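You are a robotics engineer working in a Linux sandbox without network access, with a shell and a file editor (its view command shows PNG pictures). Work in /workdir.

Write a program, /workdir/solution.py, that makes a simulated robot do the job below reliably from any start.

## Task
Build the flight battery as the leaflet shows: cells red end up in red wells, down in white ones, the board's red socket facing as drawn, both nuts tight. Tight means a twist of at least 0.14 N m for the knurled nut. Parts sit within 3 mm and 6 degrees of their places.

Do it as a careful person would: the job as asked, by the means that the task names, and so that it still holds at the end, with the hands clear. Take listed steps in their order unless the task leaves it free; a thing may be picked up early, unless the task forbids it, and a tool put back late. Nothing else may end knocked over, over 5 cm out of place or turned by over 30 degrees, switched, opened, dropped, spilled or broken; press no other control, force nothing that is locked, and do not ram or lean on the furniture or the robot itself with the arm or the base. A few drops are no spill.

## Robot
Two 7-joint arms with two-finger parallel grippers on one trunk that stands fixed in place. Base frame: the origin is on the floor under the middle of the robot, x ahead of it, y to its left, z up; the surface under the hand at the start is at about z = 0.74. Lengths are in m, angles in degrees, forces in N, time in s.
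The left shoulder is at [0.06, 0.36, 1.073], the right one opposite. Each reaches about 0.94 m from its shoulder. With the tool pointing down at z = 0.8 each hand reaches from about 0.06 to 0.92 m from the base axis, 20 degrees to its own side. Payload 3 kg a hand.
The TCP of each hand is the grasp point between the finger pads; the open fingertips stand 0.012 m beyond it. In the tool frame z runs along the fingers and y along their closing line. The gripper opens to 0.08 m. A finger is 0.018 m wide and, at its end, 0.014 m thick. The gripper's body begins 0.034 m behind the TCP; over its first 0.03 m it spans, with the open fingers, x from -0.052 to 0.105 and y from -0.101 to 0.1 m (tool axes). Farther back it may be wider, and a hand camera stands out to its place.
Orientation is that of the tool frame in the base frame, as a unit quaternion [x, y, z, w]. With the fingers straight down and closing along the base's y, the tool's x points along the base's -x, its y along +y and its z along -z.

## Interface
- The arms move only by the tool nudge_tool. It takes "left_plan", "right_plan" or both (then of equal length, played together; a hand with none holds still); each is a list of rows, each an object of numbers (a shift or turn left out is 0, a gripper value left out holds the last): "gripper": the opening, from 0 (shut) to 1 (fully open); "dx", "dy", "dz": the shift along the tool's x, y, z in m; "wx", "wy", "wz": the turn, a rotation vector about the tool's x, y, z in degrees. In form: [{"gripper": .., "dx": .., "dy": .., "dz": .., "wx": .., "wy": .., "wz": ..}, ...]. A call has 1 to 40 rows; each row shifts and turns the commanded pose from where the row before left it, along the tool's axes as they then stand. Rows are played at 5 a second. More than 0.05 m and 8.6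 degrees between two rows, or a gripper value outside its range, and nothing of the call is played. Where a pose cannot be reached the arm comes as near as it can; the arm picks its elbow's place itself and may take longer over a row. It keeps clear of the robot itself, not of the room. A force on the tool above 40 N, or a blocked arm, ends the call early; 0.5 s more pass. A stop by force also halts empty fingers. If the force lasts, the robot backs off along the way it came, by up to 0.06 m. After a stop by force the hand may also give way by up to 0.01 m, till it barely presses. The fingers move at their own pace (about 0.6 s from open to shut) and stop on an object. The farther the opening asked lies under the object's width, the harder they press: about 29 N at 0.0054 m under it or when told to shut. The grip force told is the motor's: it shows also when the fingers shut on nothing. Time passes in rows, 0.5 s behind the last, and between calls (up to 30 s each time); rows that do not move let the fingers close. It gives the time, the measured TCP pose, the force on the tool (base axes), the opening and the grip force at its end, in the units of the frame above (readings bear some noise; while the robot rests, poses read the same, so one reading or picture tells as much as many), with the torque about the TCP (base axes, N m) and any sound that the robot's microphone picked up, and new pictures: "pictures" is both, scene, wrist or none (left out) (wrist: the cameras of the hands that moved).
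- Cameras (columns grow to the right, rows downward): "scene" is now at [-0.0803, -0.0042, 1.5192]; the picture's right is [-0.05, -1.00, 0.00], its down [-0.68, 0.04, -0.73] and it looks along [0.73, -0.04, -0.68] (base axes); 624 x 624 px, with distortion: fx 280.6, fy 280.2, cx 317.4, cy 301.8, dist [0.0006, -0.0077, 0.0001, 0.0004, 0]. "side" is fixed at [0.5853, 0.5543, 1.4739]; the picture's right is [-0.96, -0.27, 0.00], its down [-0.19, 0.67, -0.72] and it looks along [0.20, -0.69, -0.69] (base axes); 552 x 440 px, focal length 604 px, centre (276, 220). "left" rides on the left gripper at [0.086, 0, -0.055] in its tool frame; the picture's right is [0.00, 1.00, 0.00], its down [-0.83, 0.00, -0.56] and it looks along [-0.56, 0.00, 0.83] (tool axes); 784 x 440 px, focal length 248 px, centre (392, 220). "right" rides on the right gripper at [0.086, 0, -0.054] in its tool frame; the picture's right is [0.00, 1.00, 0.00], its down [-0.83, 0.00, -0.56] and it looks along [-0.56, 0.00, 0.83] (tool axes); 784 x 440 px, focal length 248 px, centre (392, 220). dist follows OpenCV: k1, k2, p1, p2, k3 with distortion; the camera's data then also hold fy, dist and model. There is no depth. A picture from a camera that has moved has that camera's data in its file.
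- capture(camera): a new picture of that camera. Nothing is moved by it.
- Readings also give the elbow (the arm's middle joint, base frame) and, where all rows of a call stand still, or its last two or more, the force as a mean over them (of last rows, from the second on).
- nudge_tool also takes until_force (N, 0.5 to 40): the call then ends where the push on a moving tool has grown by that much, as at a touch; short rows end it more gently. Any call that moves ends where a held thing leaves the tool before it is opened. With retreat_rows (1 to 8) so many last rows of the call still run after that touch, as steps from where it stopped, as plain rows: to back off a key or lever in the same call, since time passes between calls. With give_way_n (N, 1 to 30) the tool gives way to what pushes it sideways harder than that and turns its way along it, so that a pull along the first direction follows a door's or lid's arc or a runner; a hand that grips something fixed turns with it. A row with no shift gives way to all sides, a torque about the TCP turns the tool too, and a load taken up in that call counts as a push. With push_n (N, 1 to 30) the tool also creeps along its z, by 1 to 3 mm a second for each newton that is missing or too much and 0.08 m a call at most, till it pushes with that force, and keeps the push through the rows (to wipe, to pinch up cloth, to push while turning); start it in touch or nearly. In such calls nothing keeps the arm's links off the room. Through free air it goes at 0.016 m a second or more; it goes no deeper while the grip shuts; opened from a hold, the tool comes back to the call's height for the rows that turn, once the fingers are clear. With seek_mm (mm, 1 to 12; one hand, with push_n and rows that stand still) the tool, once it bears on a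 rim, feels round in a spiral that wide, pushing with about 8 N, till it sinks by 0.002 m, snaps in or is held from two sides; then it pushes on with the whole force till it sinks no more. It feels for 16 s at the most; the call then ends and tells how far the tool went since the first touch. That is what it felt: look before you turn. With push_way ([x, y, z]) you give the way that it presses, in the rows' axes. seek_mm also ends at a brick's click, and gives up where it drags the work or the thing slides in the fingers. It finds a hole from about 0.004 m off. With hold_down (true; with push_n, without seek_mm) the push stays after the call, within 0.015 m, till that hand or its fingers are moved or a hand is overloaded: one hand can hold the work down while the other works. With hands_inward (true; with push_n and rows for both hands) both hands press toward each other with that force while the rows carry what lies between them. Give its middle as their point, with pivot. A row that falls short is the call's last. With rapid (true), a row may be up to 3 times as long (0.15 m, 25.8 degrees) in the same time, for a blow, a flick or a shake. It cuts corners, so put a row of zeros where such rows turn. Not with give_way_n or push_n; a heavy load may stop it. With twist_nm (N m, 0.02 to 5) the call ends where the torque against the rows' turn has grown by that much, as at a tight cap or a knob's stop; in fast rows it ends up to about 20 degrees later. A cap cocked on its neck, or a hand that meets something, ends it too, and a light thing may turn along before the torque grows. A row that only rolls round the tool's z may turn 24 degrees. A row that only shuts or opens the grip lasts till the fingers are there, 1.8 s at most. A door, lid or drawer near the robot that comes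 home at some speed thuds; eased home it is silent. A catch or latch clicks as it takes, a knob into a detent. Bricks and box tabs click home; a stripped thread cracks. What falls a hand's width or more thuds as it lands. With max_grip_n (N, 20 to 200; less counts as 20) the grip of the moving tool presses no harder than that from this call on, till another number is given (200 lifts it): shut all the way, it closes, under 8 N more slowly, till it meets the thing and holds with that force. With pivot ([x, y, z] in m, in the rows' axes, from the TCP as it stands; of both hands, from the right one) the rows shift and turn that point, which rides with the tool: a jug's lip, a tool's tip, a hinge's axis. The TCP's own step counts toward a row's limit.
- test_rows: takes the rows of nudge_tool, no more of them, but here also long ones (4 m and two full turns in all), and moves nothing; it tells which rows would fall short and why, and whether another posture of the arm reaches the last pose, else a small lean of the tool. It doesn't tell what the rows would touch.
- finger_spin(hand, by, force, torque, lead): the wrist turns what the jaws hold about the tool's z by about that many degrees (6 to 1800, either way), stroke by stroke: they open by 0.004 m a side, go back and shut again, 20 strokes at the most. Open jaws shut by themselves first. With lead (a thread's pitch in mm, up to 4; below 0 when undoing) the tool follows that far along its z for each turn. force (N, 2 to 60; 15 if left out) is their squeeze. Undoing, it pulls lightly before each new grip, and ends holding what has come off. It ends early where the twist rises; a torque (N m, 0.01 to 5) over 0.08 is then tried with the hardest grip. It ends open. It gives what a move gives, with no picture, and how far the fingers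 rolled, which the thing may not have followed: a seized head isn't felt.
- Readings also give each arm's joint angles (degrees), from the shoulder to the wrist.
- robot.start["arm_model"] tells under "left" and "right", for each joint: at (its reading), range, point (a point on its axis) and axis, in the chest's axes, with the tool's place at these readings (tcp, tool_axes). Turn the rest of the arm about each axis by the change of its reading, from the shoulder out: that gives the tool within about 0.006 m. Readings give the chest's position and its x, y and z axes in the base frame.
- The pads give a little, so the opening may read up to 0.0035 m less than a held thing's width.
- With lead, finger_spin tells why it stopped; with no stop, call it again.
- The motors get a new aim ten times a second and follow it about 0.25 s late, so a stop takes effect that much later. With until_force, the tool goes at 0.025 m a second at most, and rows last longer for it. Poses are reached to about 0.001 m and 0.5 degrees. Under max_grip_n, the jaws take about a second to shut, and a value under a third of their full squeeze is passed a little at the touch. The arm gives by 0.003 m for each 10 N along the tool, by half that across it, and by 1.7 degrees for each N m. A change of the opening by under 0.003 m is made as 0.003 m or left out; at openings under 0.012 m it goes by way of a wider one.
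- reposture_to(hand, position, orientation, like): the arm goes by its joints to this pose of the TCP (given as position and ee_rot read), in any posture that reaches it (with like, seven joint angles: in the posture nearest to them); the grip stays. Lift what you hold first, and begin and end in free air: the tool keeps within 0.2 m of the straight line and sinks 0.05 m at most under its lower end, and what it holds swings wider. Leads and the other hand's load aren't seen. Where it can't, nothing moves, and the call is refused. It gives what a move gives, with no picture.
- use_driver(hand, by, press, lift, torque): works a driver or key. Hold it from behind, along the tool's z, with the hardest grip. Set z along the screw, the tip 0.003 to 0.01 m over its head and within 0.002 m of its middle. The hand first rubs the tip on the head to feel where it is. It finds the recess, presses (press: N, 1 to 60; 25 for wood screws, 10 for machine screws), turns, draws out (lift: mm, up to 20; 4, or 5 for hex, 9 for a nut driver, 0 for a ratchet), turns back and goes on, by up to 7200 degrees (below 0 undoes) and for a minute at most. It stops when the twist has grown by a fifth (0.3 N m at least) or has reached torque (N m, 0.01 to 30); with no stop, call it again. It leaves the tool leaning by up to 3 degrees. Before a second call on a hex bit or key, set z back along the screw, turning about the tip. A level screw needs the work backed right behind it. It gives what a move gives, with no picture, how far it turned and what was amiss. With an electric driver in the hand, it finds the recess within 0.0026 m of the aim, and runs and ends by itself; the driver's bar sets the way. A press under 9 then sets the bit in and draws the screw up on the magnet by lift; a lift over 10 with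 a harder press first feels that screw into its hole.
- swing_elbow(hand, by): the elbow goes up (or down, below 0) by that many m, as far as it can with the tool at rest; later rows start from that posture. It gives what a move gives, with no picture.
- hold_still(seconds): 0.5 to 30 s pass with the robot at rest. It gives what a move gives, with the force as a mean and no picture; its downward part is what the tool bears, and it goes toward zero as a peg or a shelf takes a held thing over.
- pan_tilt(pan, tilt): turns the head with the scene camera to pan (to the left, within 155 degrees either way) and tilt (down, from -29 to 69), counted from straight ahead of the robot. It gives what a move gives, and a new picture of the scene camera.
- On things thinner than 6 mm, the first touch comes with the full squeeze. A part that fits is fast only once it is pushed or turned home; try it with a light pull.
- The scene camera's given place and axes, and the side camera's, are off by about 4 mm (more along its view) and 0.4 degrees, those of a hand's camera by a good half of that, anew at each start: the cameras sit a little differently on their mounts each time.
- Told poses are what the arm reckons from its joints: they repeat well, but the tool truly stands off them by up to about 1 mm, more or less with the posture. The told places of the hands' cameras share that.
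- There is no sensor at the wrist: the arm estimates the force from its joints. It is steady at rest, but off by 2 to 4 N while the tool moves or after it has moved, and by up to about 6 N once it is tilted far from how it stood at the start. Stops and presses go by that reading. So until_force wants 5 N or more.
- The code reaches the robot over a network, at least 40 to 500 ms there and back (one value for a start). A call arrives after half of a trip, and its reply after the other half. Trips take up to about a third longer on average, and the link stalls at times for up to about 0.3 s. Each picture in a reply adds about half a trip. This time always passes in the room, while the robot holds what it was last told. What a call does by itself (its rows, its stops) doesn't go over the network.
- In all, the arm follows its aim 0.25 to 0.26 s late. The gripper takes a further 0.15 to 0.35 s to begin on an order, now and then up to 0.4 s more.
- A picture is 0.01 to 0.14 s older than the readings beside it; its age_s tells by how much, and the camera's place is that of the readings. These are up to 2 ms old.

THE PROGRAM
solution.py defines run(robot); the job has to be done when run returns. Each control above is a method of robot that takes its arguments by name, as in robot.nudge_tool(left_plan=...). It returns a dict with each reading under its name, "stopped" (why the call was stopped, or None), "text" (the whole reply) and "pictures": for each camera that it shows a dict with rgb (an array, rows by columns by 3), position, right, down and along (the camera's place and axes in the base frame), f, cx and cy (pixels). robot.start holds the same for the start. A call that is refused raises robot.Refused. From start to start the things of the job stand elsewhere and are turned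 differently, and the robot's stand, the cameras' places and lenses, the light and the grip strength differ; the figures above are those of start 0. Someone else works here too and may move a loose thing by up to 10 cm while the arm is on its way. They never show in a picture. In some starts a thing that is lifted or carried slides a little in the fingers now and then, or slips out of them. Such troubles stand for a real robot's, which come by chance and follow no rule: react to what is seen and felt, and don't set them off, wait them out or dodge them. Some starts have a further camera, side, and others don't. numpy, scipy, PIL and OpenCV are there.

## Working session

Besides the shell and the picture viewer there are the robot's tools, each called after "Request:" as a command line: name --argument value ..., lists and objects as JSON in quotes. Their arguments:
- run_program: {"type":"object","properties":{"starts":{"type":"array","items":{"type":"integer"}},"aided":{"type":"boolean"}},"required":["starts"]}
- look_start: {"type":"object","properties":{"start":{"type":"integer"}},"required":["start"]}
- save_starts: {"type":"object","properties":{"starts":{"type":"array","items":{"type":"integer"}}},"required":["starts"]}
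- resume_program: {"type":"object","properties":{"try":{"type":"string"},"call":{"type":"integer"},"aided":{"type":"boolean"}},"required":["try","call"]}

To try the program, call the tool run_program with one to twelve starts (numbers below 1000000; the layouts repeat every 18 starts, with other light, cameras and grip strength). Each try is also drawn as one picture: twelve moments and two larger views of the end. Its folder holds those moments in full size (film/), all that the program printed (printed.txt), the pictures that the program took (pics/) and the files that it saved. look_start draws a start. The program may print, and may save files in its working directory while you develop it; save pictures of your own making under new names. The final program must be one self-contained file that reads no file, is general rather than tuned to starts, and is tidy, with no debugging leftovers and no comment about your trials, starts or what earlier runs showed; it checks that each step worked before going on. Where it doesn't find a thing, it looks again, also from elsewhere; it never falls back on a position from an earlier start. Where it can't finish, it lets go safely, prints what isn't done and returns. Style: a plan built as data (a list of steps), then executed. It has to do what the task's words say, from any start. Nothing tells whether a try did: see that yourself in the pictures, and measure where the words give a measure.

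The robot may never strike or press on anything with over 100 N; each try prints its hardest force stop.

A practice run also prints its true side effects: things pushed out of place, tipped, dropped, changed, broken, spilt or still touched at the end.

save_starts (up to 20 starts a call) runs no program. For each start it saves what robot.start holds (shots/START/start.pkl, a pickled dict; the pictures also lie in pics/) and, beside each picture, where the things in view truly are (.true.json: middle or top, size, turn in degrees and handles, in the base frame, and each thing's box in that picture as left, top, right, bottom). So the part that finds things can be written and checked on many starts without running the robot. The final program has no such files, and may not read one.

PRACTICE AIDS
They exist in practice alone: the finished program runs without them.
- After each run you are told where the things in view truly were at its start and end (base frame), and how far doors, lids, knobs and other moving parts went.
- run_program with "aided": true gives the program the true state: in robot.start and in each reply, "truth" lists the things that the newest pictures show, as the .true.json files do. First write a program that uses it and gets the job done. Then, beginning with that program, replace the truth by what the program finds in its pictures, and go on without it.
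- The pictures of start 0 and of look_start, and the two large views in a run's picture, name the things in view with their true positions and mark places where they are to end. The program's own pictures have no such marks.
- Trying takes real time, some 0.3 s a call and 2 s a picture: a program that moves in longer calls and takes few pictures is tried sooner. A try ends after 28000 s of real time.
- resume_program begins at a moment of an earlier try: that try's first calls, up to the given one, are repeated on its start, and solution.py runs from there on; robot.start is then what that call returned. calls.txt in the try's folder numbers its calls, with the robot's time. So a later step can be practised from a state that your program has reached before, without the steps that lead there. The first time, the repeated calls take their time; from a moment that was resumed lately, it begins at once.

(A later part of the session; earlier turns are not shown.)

View /workdir/view/scenes0.png

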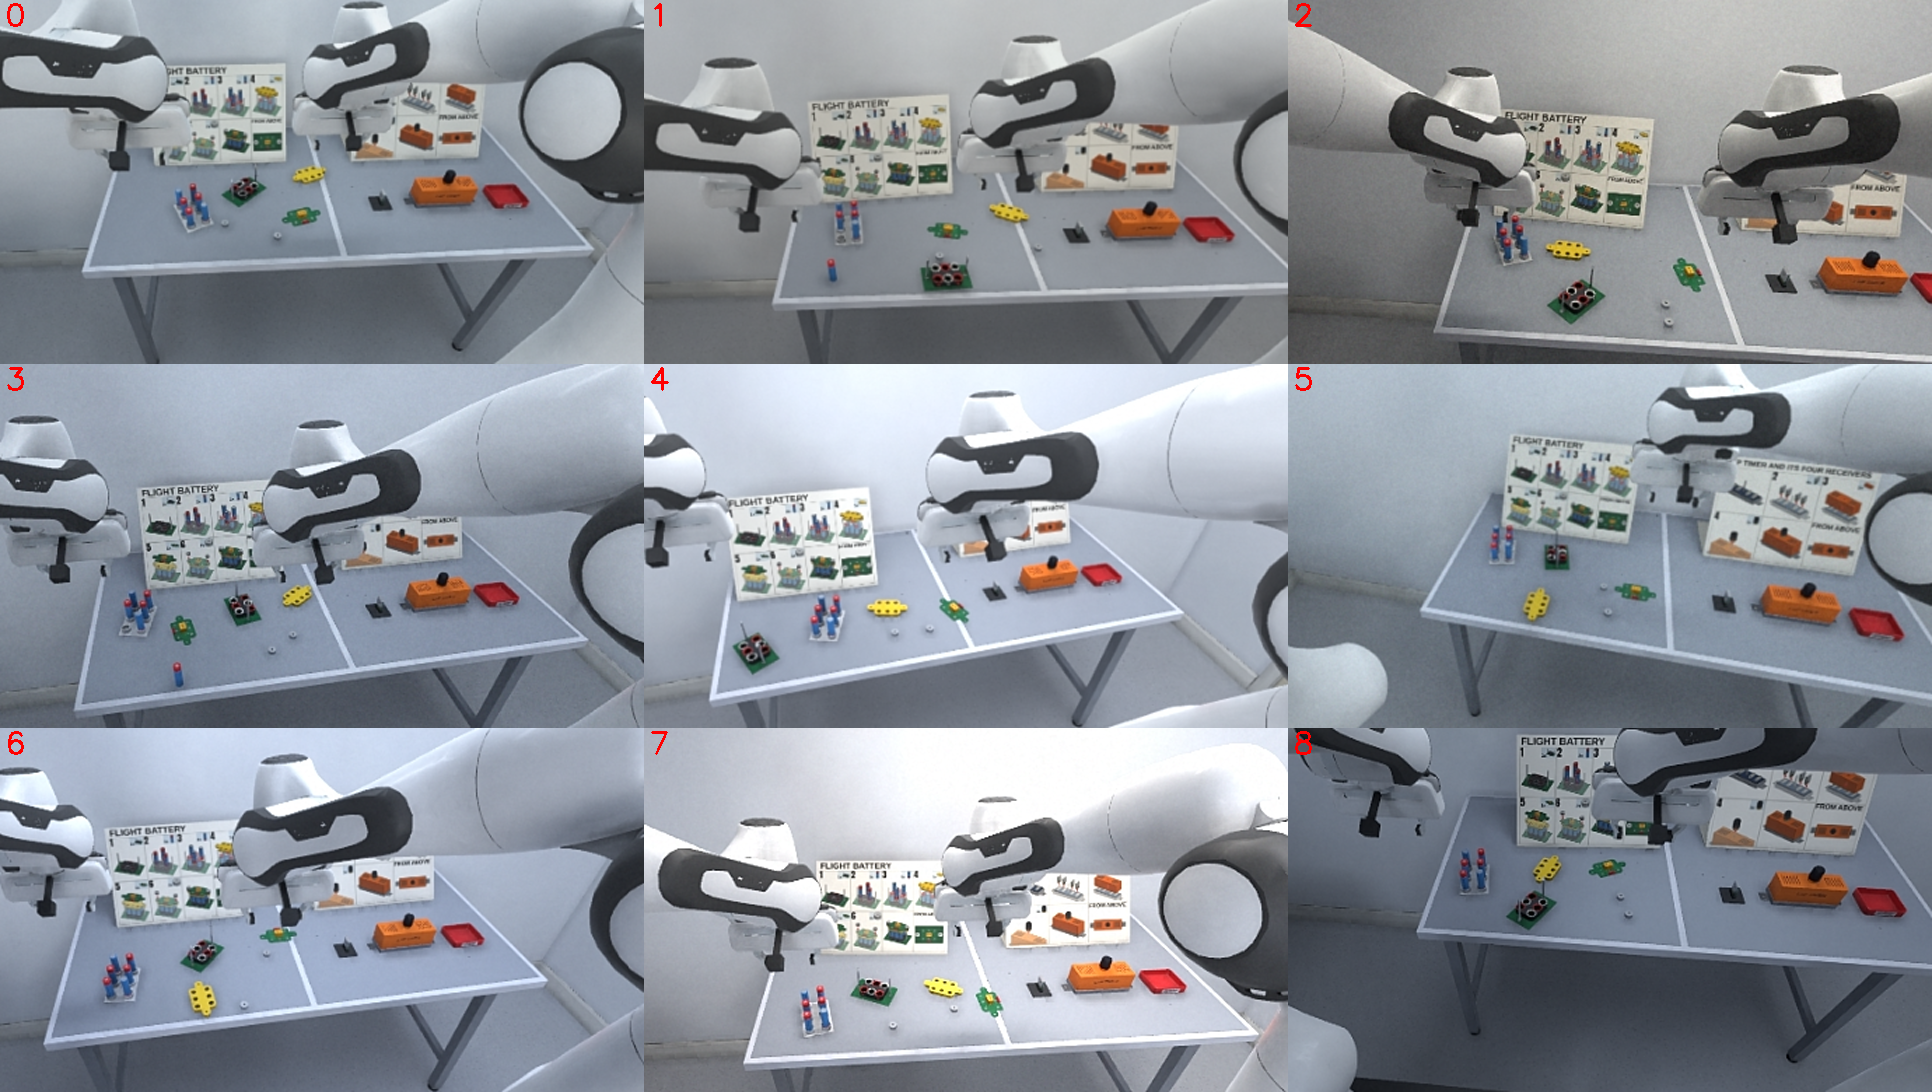

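View /workdir/view/scenes1.png

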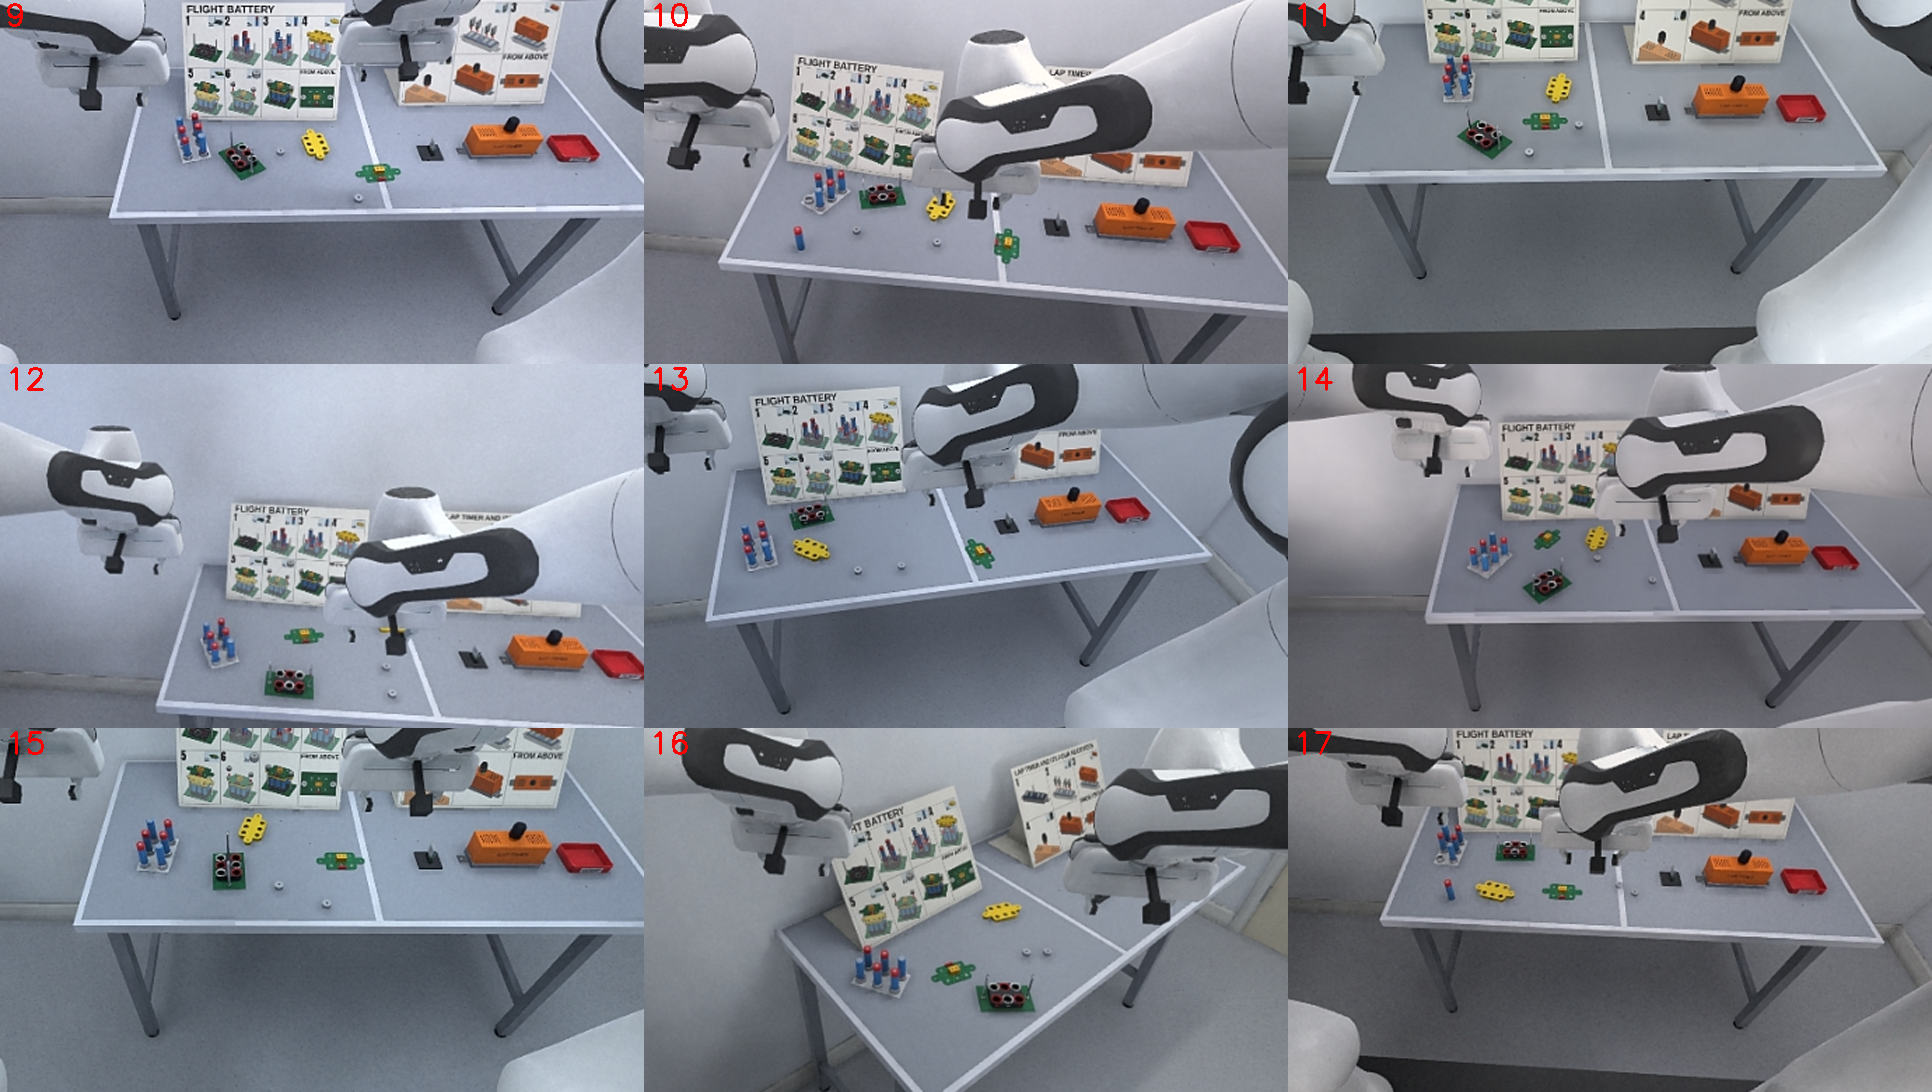

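```bash
cd /workdir; mkdir -p dev; cat > dev/explore1.py <<'EOF'
import numpy as np, json
from scipy.spatial.transform import Rotation as Rot

def down(yaw=0.0, pitch=0.0):
    R0=np.array([[-1,0,0],[0,1,0],[0,0,-1.0]])
    return Rot.from_euler('z',yaw,degrees=True).as_matrix()@R0@Rot.from_euler('y',pitch,degrees=True).as_matrix()

class B:
    def __init__(s,robot):
        s.r=robot; s.last=robot.start
    def pose(s,h):
        return np.array(s.last[h+'_position']),Rot.from_quat(s.last[h+'_ee_rot']).as_matrix()
    def rows(s,h,p,R,step=0.04,ang=8):
        p0,R0=s.pose(h)
        rv=Rot.from_matrix(R0.T@R).as_rotvec()
        n=int(max(1,np.ceil(np.linalg.norm(p-p0)/step),np.ceil(np.degrees(np.linalg.norm(rv))/ang)))
        rows=[];Rc=R0
        for i in range(n):
            d=Rc.T@(p-p0)/n; w=np.degrees(rv/n)
            rows.append(dict(dx=d[0],dy=d[1],dz=d[2],wx=w[0],wy=w[1],wz=w[2]))
            Rc=Rc@Rot.from_rotvec(rv/n).as_matrix()
        return rows
    def move(s,h,p,R,**k):
        p=np.array(p,float)
        rows=s.rows(h,p,R)
        s.last=s.r.nudge_tool(**{h+'_plan':rows},**k)
        p1,R1=s.pose(h)
        print(h,'err',np.round((p1-p)*1000,1),np.round(np.degrees(Rot.from_matrix(R1@R.T).as_rotvec()),2),s.last['stopped'],s.last['t'])
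        return s.last

def run(robot):
    b=B(robot)
    print(robot.start.get('truth'))
    T={}
    for t in robot.start['truth']: T.setdefault(t['name'],[]).append(t)
    b.move('left',[0.5,0.4,1.05],down())
    # leaflet
    for y in (0.05,-0.05,-0.15):
        r=b.move('right',[0.80,y,0.97],down(0,-0),pictures='wrist')
    print(r['text'])
    print({k:v for k,v in r.items() if k not in('text','pictures')})
    for y in (-0.15,-0.05,0.05):
        r=b.move('right',[0.86,y,0.99],down(0,-25),pictures='wrist')
    b.move('right',[0.7,-0.1,1.0],down())
    for name,z in (('pack base',0.86),('cell spacer',0.80),('contact board',0.80),('knurled nut',0.79),('cell holder',0.86)):
        c=T[name][0]['centre']
        b.move('right',[c[0],c[1],0.9],down())
        b.move('right',[c[0]+0.0,c[1],z],down(),pictures='wrist')
        b.move('right',[c[0]+0.06,c[1],z],down(),pictures='wrist')
        b.move('right',[c[0],c[1],0.9],down())
EOF
cp dev/explore1.py solution.py
```

```text
(no output)
```

Request:
run_program --starts '[1]' --aided true

```text
start 1: the program ran to its end; ended at 54 s after 28 calls; force stops 0; side effects: none; picture: runs/003_start1/film.png
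truly, at the start (base frame, m): pack base middle [0.584, -0.148, 0.78], turned -87.0 degrees; flight cell middle [0.592, 0.131, 0.772], turned -107.0 degrees; flight cell middle [0.727, 0.078, 0.776], turned -35.0 degrees; flight cell middle [0.765, 0.123, 0.776], turned 15.0 degrees; flight cell middle [0.769, 0.081, 0.776], turned 65.0 degrees; flight cell middle [0.807, 0.127, 0.776], turned 115.0 degrees; flight cell middle [0.81, 0.085, 0.776], turned 165.0 degrees; cell spacer middle [0.817, -0.363, 0.746], turned -118.0 degrees; contact board middle [0.754, -0.176, 0.748], turned -100.0 degrees; knurled nut middle [0.673, -0.404, 0.746], turned -98.0 degrees; knurled nut middle [0.651, -0.14, 0.746], turned -93.0 degrees; receiver middle [0.72, -0.525, 0.767], turned -90.0 degrees; cell holder middle [0.767, 0.102, 0.748], turned -85.0 degrees; card holder middle [0.72, -0.525, 0.747], turned -90.0 degrees
truly, at the end (base frame, m): pack base middle [0.584, -0.148, 0.78], turned -87.0 degrees; flight cell middle [0.592, 0.131, 0.772], turned -107.0 degrees; flight cell middle [0.727, 0.078, 0.776], turned -35.0 degrees; flight cell middle [0.765, 0.123, 0.776], turned 15.0 degrees; flight cell middle [0.769, 0.081, 0.776], turned 65.0 degrees; flight cell middle [0.807, 0.127, 0.776], turned 115.0 degrees; flight cell middle [0.81, 0.085, 0.776], turned 165.0 degrees; cell spacer middle [0.817, -0.363, 0.746], turned -118.0 degrees; contact board middle [0.754, -0.176, 0.748], turned -100.0 degrees; knurled nut middle [0.673, -0.404, 0.746], turned -98.0 degrees; knurled nut middle [0.651, -0.14, 0.746], turned -93.0 degrees; cell holder middle [0.767, 0.102, 0.748], turned -85.0 degrees; flight battery leaflet middle [1.001, 0.004, 0.873], turned -86.0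 degrees
'centre': [0.817, -0.363, 0.746], 'size': [0.112, 0.058, 0.011], 'yaw': -118.0, 'tilt': 0, 'foot_top_z': [0.74, 0.751]}, {'name': 'contact board', 'centre': [0.754, -0.176, 0.748], 'size': [0.114, 0.058, 0.017], 'yaw': -100.0, 'tilt': 0, 'foot_top_z': [0.74, 0.757]}, {'name': 'knurled nut', 'centre': [0.673, -0.404, 0.746], 'size': [0.019, 0.02, 0.013], 'yaw': -98.0, 'tilt': 0, 'foot_top_z': [0.74, 0.753]}, {'name': 'knurled nut', 'centre': [0.651, -0.14, 0.746], 'size': [0.019, 0.02, 0.013], 'yaw': -93.0, 'tilt': 0, 'foot_top_z': [0.74, 0.753]}, {'name': 'flight battery leaflet', 'centre': [1.001, 0.004, 0.873], 'size': [0.42, 0.193, 0.265], 'yaw': -86.0, 'tilt': 0, 'foot_top_z': [0.74, 1.005]}, {'name': 'cell holder', 'centre': [0.767, 0.102, 0.748], 'size': [0.076, 0.118, 0.016], 'yaw': -85.0, 'tilt': 0, 'foot_top_z': [0.74, 0.756]}, {'name': 'receiver', 'centre': [0.72, -0.525, 0.767], 'size': [0.008, 0.03, 0.038], 'yaw': -90.0, 'tilt': 0, 'foot_top_z': [0.748, 0.786]}, {'name': 'card holder', 'centre': [0.72, -0.525, 0.747], 'size': [0.056, 0.056, 0.015], 'yaw': -90.0, 'tilt': 0, 'foot_top_z': [0.74, 0.755]}]}
right err [-0.5 -0.6 -0.3] [-0.45  0.18 -0.1 ] None 9.9
right err [-0.2 -1.   0.2] [ 0.05  0.04 -0.22] None 11.5
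right err [ -0.5 -51.2   0.6] [ 0.22 -0.07  0.05] None 13.0
right err [0.8 0.2 0.2] [0.   0.   0.11] None 16.2
right err [-1.   0.2 -0.2] [ 0.   -0.11  0.11] None 18.1
right err [ 0.  -0.7  0.6] [-0.11  0.34 -0.34] None 19.1
right err [-0.6  0.   0.3] [-0.23 -0.23  0.23] None 21.2
right err [-0.1  0.  -0.4] [ 0.34 -0.23  0.23] None 22.6
right err [-1.2 -2.6 -0.6] [ 0.    0.46 -0.34] None 25.2
right err [0.7 1.2 0.3] [-0.11  0.11 -0.34] None 26.8
right err [-12.1   0.8   0.2] [-0.23 -0.11  0.34] None 28.5
right err [ 0.6 -0.5 -0.2] [ 0.34 -0.11  0.34] None 31.2
right err [ 1.2 -0.3  0.6] [-0.34 -0.34 -0.57] None 33.1
right err [-0.4  1.5 -0.9] [0.34 0.23 0.11] None 34.5
right err [-0.  -0.2  0.3] [-0.23  0.23  0.11] None 36.6
right err [-0.4  0.2 -0.6] [ 0.   -0.23  0.  ] None 39.0
right err [ 0.2 -0.2 -1.1] [0.23 0.   0.23] None 41.2
right err [0.1 0.2 0.1] [ 0.11  0.   -0.23] None 42.7
right err [-0.5 -0.8  1. ] [-0.34  0.11  0.11] None 44.8
right err [-0.2 -0.9 -1. ] [ 0.11 -0.11  0.  ] None 46.6
right err [-11.  -55.2   1.2] [ 0.23  0.11 -0.11] None 50.2
right err [-11.5 -53.8  39.3] [ 0.11  0.11 -0.11] None 51.2
right err [-71.5 -53.8  39.3] [ 0.23  0.11 -0.11] None 52.4
right err [-11.5 -52.7  -0.8] [ 0.23  0.   -0.11] None 53.6
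```

```bash
cd /workdir; ls runs/003_start1 runs/003_start1/pics; cat runs/003_start1/calls.txt | cut -c1-200; cat runs/003_start1/printed.txt | cut -c1-1500 | head -60
```

```text
runs/003_start1:
calls.txt
film
film.png
pics
printed.txt
solution.py

runs/003_start1/pics:
000_left.json
000_left.png
000_right.json
000_right.png
000_scene.json
000_scene.png
000_side.json
000_side.png
002_right.json
002_right.png
003_right.json
003_right.png
005_right.json
005_right.png
006_right.json
006_right.png
007_right.json
007_right.png
009_right.json
009_right.png
013_right.json
013_right.png
014_right.json
014_right.png
018_right.json
018_right.png
019_right.json
019_right.png
023_right.json
023_right.png
024_right.json
024_right.png
028_right.json
028_right.png
030_right.json
030_right.png
034_right.json
034_right.png
035_right.json
035_right.png
1 1.7 s nudge_tool
2 4.9 s nudge_tool
3 6.4 s nudge_tool
4 8.2 s nudge_tool
5 9.9 s nudge_tool
6 11.5 s nudge_tool
7 13.0 s nudge_tool
8 16.2 s nudge_tool
9 18.1 s nudge_tool
10 19.1 s nudge_tool
11 21.2 s nudge_tool
12 22.6 s nudge_tool
13 25.2 s nudge_tool
14 26.8 s nudge_tool
15 28.5 s nudge_tool
16 31.2 s nudge_tool
17 33.1 s nudge_tool
18 34.5 s nudge_tool
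19 36.6 s nudge_tool
20 39.0 s nudge_tool
21 41.2 s nudge_tool
22 42.7 s nudge_tool
23 44.8 s nudge_tool
24 46.6 s nudge_tool
25 50.2 s nudge_tool
26 51.2 s nudge_tool
27 52.4 s nudge_tool
28 53.6 s nudge_tool
[{'name': 'pack base', 'centre': [0.584, -0.148, 0.78], 'size': [0.118, 0.074, 0.08], 'yaw': -87.0, 'tilt': 0, 'foot_top_z': [0.74, 0.82]}, {'name': 'flight cell', 'centre': [0.592, 0.131, 0.772], 'size': [0.018, 0.018, 0.065], 'yaw': -107.0, 'tilt': 0, 'foot_top_z': [0.74, 0.805]}, {'name': 'flight cell', 'centre': [0.727, 0.078, 0.776], 'size': [0.018, 0.018, 0.065], 'yaw': -35.0, 'tilt': 180, 'foot_top_z': [0.744, 0.809]}, {'name': 'flight cell', 'centre': [0.765, 0.123, 0.776], 'size': [0.018, 0.018, 0.065], 'yaw': 15.0, 'tilt': 0, 'foot_top_z': [0.744, 0.809]}, {'name': 'flight cell', 'centre': [0.769, 0.081, 0.776], 'size': [0.018, 0.018, 0.065], 'yaw': 65.0, 'tilt': 0, 'foot_top_z': [0.744, 0.809]}, {'name': 'flight cell', 'centre': [0.807, 0.127, 0.776], 'size': [0.018, 0.018, 0.065], 'yaw': 115.0, 'tilt': 180, 'foot_top_z': [0.744, 0.809]}, {'name': 'flight cell', 'centre': [0.81, 0.085, 0.776], 'size': [0.018, 0.018, 0.065], 'yaw': 165.0, 'tilt': 0, 'foot_top_z': [0.744, 0.809]}, {'name': 'cell spacer', 'centre': [0.817, -0.363, 0.746], 'size': [0.112, 0.058, 0.011], 'yaw': -118.0, 'tilt': 0, 'foot_top_z': [0.74, 0.751]}, {'name': 'contact board', 'centre': [0.754, -0.176, 0.748], 'size': [0.114, 0.058, 0.017], 'yaw': -100.0, 'tilt': 0, 'foot_top_z': [0.74, 0.757]}, {'name': 'knurled nut', 'centre': [0.673, -0.404, 0.746], 'size': [0.019, 0.02, 0.013], 'yaw': -98.0, 'tilt': 0, 'foot_top_z': [0.74, 0.753]}, {'name': 'knurled nut', 'centre': [0.651, -0.14, 0.746], 'si
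left err [-0.6  0.9  0.9] [-0.46 -0.11  0.  ] None 1.7
right err [-32.4 -39.8   9.1] [ 0.   -0.11  0.11] None 4.9
right err [-1.6 -2.   0. ] [ 0.11 -0.11  0.  ] None 6.4
right err [1.5 2.3 0.1] [ 0.23 -0.11  0.11] None 8.2
t: 8.2
left_position: [0.4995, 0.4002, 1.0499]
left_ee_rot: [-0.001, 1.0, -0.002, 0.002]
left_contact_force: [1.3, 0.4, 0.0]
left_wrist_torque: [0.0, 0.15, 0.04]
left_gripper_width: 0.0799
left_grasp_force: 0.0
left_joint angles: [2.6, -17.1, -7.6, 140.4, -2.4, 56.5, -3.2]
left_elbow: [0.046, 0.372, 1.399]
right_position: [0.8015, -0.1477, 0.9701]
right_ee_rot: [-0.001, 1.0, 0.002, 0.001]
right_contact_force: [1.2, 1.3, -0.2]
right_wrist_torque: [-0.01, 0.24, 0.03]
right_gripper_width: 0.0799
right_grasp_force: 0.1
right_joint angles: [11.4, 49.1, 7.8, 59.4, -6.0, 71.8, 18.3]
right_elbow: [0.3439, -0.2909, 1.218]
right joints allow a turn about the tool's z of: [110.0, -240.0]
chest position: [0.0001, 0.0002, 1.0731]
chest axes: [[1.0, -0.0001, -0.0001], [0.0001, 1.0, -0.0002], [0.0001, 0.0002, 1.0]]
head pan, tilt: [-1.8, 38.7]
{'stopped': None, 't': 8.2, 'left_position': [0.4995, 0.4002, 1.0499], 'left_ee_rot': [-0.001, 1.0, -0.002, 0.002], 'left_contact_force': [1.3, 0.4, 0.0], 'left_wrist_torque': [0.0, 0.15, 0.04], 'left_gripper_width': 0.0799, 'left_grasp_force': 0.0, 'left_joint angles': [2.6, -17.1, -7.6, 140.4, -2.4, 56.5, -3.2], 'left_elbow': [0.046, 0.372, 1.399], 'right_position': [0.8015, -0.1477, 0.9701], 'right_ee_rot': [-0.001, 1.0, 0.002, 0.001], 'right_contact_force': [1.2, 1.3, -0.2], 'right_wrist_torque': [-0.01, 0.24, 0.03], 'right_gripper_width': 0.0799, 'right_grasp_force': 0.1, 'right_joint angles': [11.4, 49.1, 7.8, 59.4, -6.0, 71.8, 18.3], 'right_elbow': [0.3439, -0.2909, 1.218], "right joints allow a turn about the tool's z of":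 [110.0, -240.0], 'chest position': [0.0001, 0.0002, 1.0731], 'chest axes': [[1.0, -0.0001, -0.0001], [0.0001, 1.0, -0.0002], [0.0001, 0.0002, 1.0]], 'head pan, tilt': [-1.8, 38.7], 'truth': [{'name': 'pack base', 'centre': [0.584, -0.148, 0.78], 'size': [0.118, 0.074, 0.08], 'yaw': -87.0, 'tilt': 0, 'foot_top_z': [0.74, 0.82]}, {'name': 'flight cell', 'centre': [0.592, 0.131, 0.772], 'size': [0.018, 0.018, 0.065], 'yaw': -107.0, 'tilt': 0, 'foot_top_z': [0.74, 0.805]}, {'name': 'flight cell', 'centre': [0.727, 0.078, 0.776], 'size': [0.018, 0.018, 0.065], 'yaw': -35.0, 'tilt': 180, 'foot_top_z': [0.744, 0.809]}, {'name': 'flight cell', 'centre': [0.765, 0.123, 0.776], 'size': [0.018, 0.018, 0.065], 'yaw': 15.0, 'tilt': 0, 'foot_top_z': [0.744, 0.809
right err [-0.5 -0.6 -0.3] [-0.45  0.18 -0.1 ] None 9.9
right err [-0.2 -1.   0.2] [ 0.05  0.04 -0.22] None 11.5
right err [ -0.5 -51.2   0.6] [ 0.22 -0.07  0.05] None 13.0
right err [0.8 0.2 0.2] [0.   0.   0.11] None 16.2
right err [-1.   0.2 -0.2] [ 0.   -0.11  0.11] None 18.1
right err [ 0.  -0.7  0.6] [-0.11  0.34 -0.34] None 19.1
right err [-0.6  0.   0.3] [-0.23 -0.23  0.23] None 21.2
right err [-0.1  0.  -0.4] [ 0.34 -0.23  0.23] None 22.6
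right err [-1.2 -2.6 -0.6] [ 0.    0.46 -0.34] None 25.2
right err [0.7 1.2 0.3] [-0.11  0.11 -0.34] None 26.8
right err [-12.1   0.8   0.2] [-0.23 -0.11  0.34] None 28.5
right err [ 0.6 -0.5 -0.2] [ 0.34 -0.11  0.34] None 31.2
right err [ 1.2 -0.3  0.6] [-0.34 -0.34 -0.57] None 33.1
right err [-0.4  1.5 -0.9] [0.34 0.23 0.11] None 34.5
right err [-0.  -0.2  0.3] [-0.23  0.23  0.11] None 36.6
right err [-0.4  0.2 -0.6] [ 0.   -0.23  0.  ] None 39.0
right err [ 0.2 -0.2 -1.1] [0.23 0.   0.23] None 41.2
right err [0.1 0.2 0.1] [ 0.11  0.   -0.23] None 42.7
right err [-0.5 -0.8  1. ] [-0.34  0.11  0.11] None 44.8
right err [-0.2 -0.9 -1. ] [ 0.11 -0.11  0.  ] None 46.6
right err [-11.  -55.2   1.2] [ 0.23  0.11 -0.11] None 50.2
right err [-11.5 -53.8  39.3] [ 0.11  0.11 -0.11] None 51.2
right err [-71.5 -53.8  39.3] [ 0.23  0.11 -0.11] None 52.4
right err [-11.5 -52.7  -0.8] [ 0.23  0.   -0.11] None 53.6
```

View /workdir/runs/003_start1/film.png

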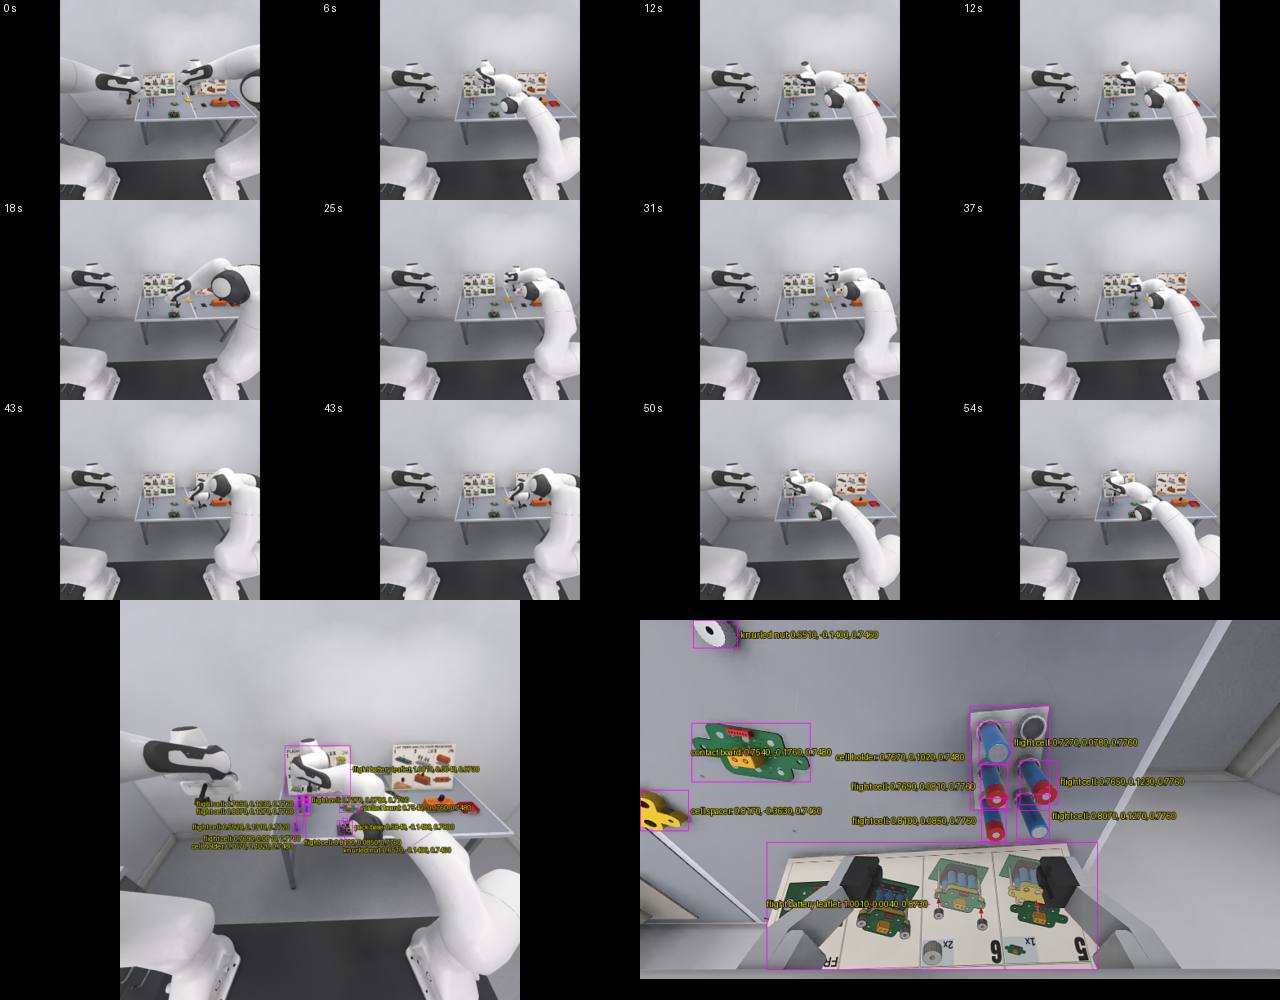

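```bash
cd /workdir; python3 -c "
from PIL import Image
import numpy as np
for n in ('006','007','009'):
    im=Image.open(f'runs/003_start1/pics/{n}_right.png').rotate(180).resize((784*2,880),Image.LANCZOS); im.save(f'view/l{n}.png')
"
```

```text
(no output)
```

View /workdir/view/l007.png

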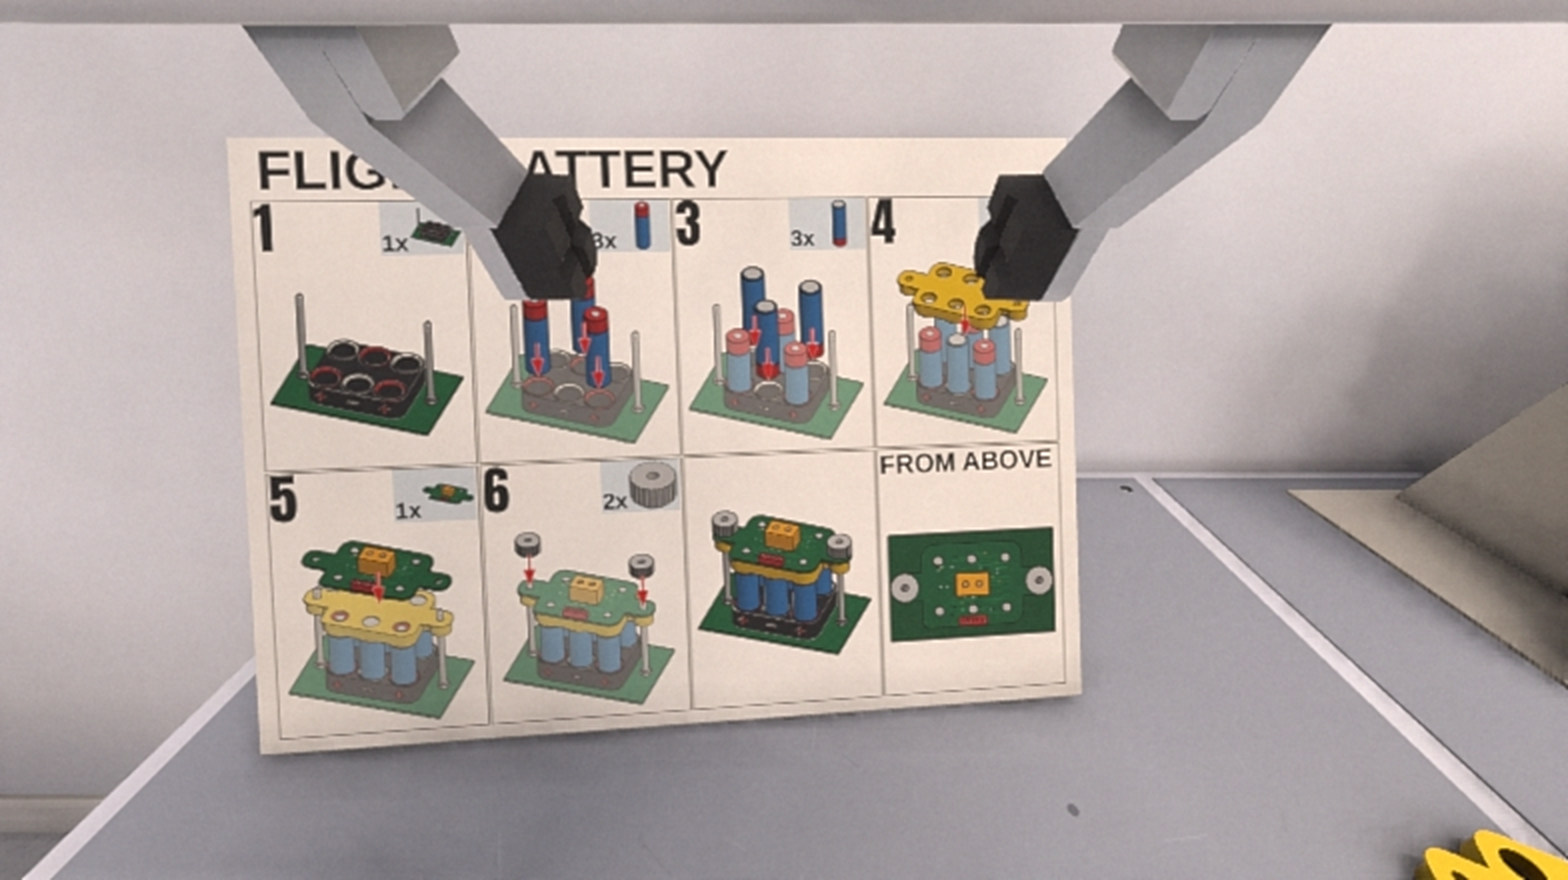

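View /workdir/runs/003_start1/pics/013_right.png

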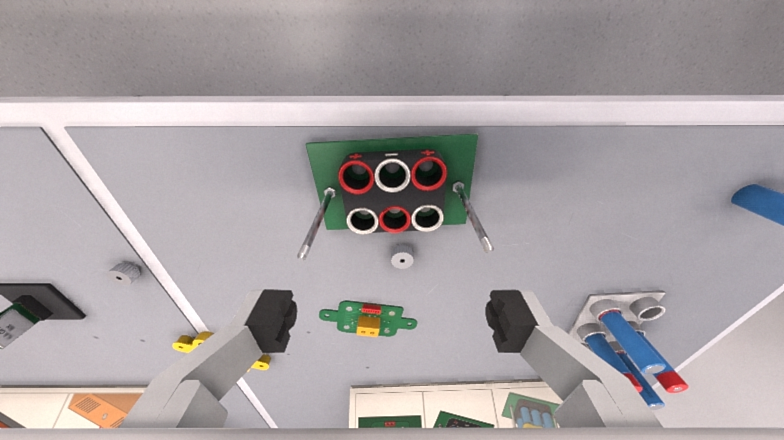

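View /workdir/runs/003_start1/pics/014_right.png

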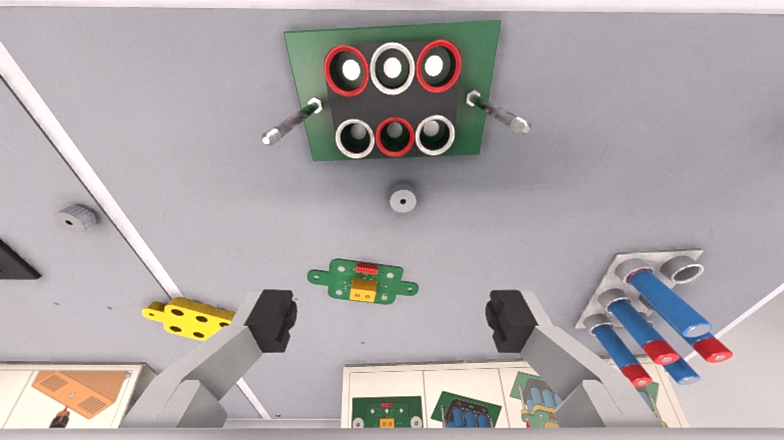

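```bash
cd /workdir; python3 -c "
from PIL import Image
import numpy as np
def crop(n,box,s=3):
    im=Image.open(f'runs/003_start1/pics/{n}_right.png').crop(box); return np.array(im.resize((im.width*s,im.height*s),Image.LANCZOS))
a=[crop(n,(240,40,540,340),2) for n in ('018','019','023','024','028','030')]
Image.fromarray(np.vstack([np.hstack(a[:3]),np.hstack(a[3:])])).save('view/parts.png')
Image.fromarray(crop('007',(220,70,680,220),4)[::-1,::-1]).save('view/l7b.png')
"
```

```text
(no output)
```

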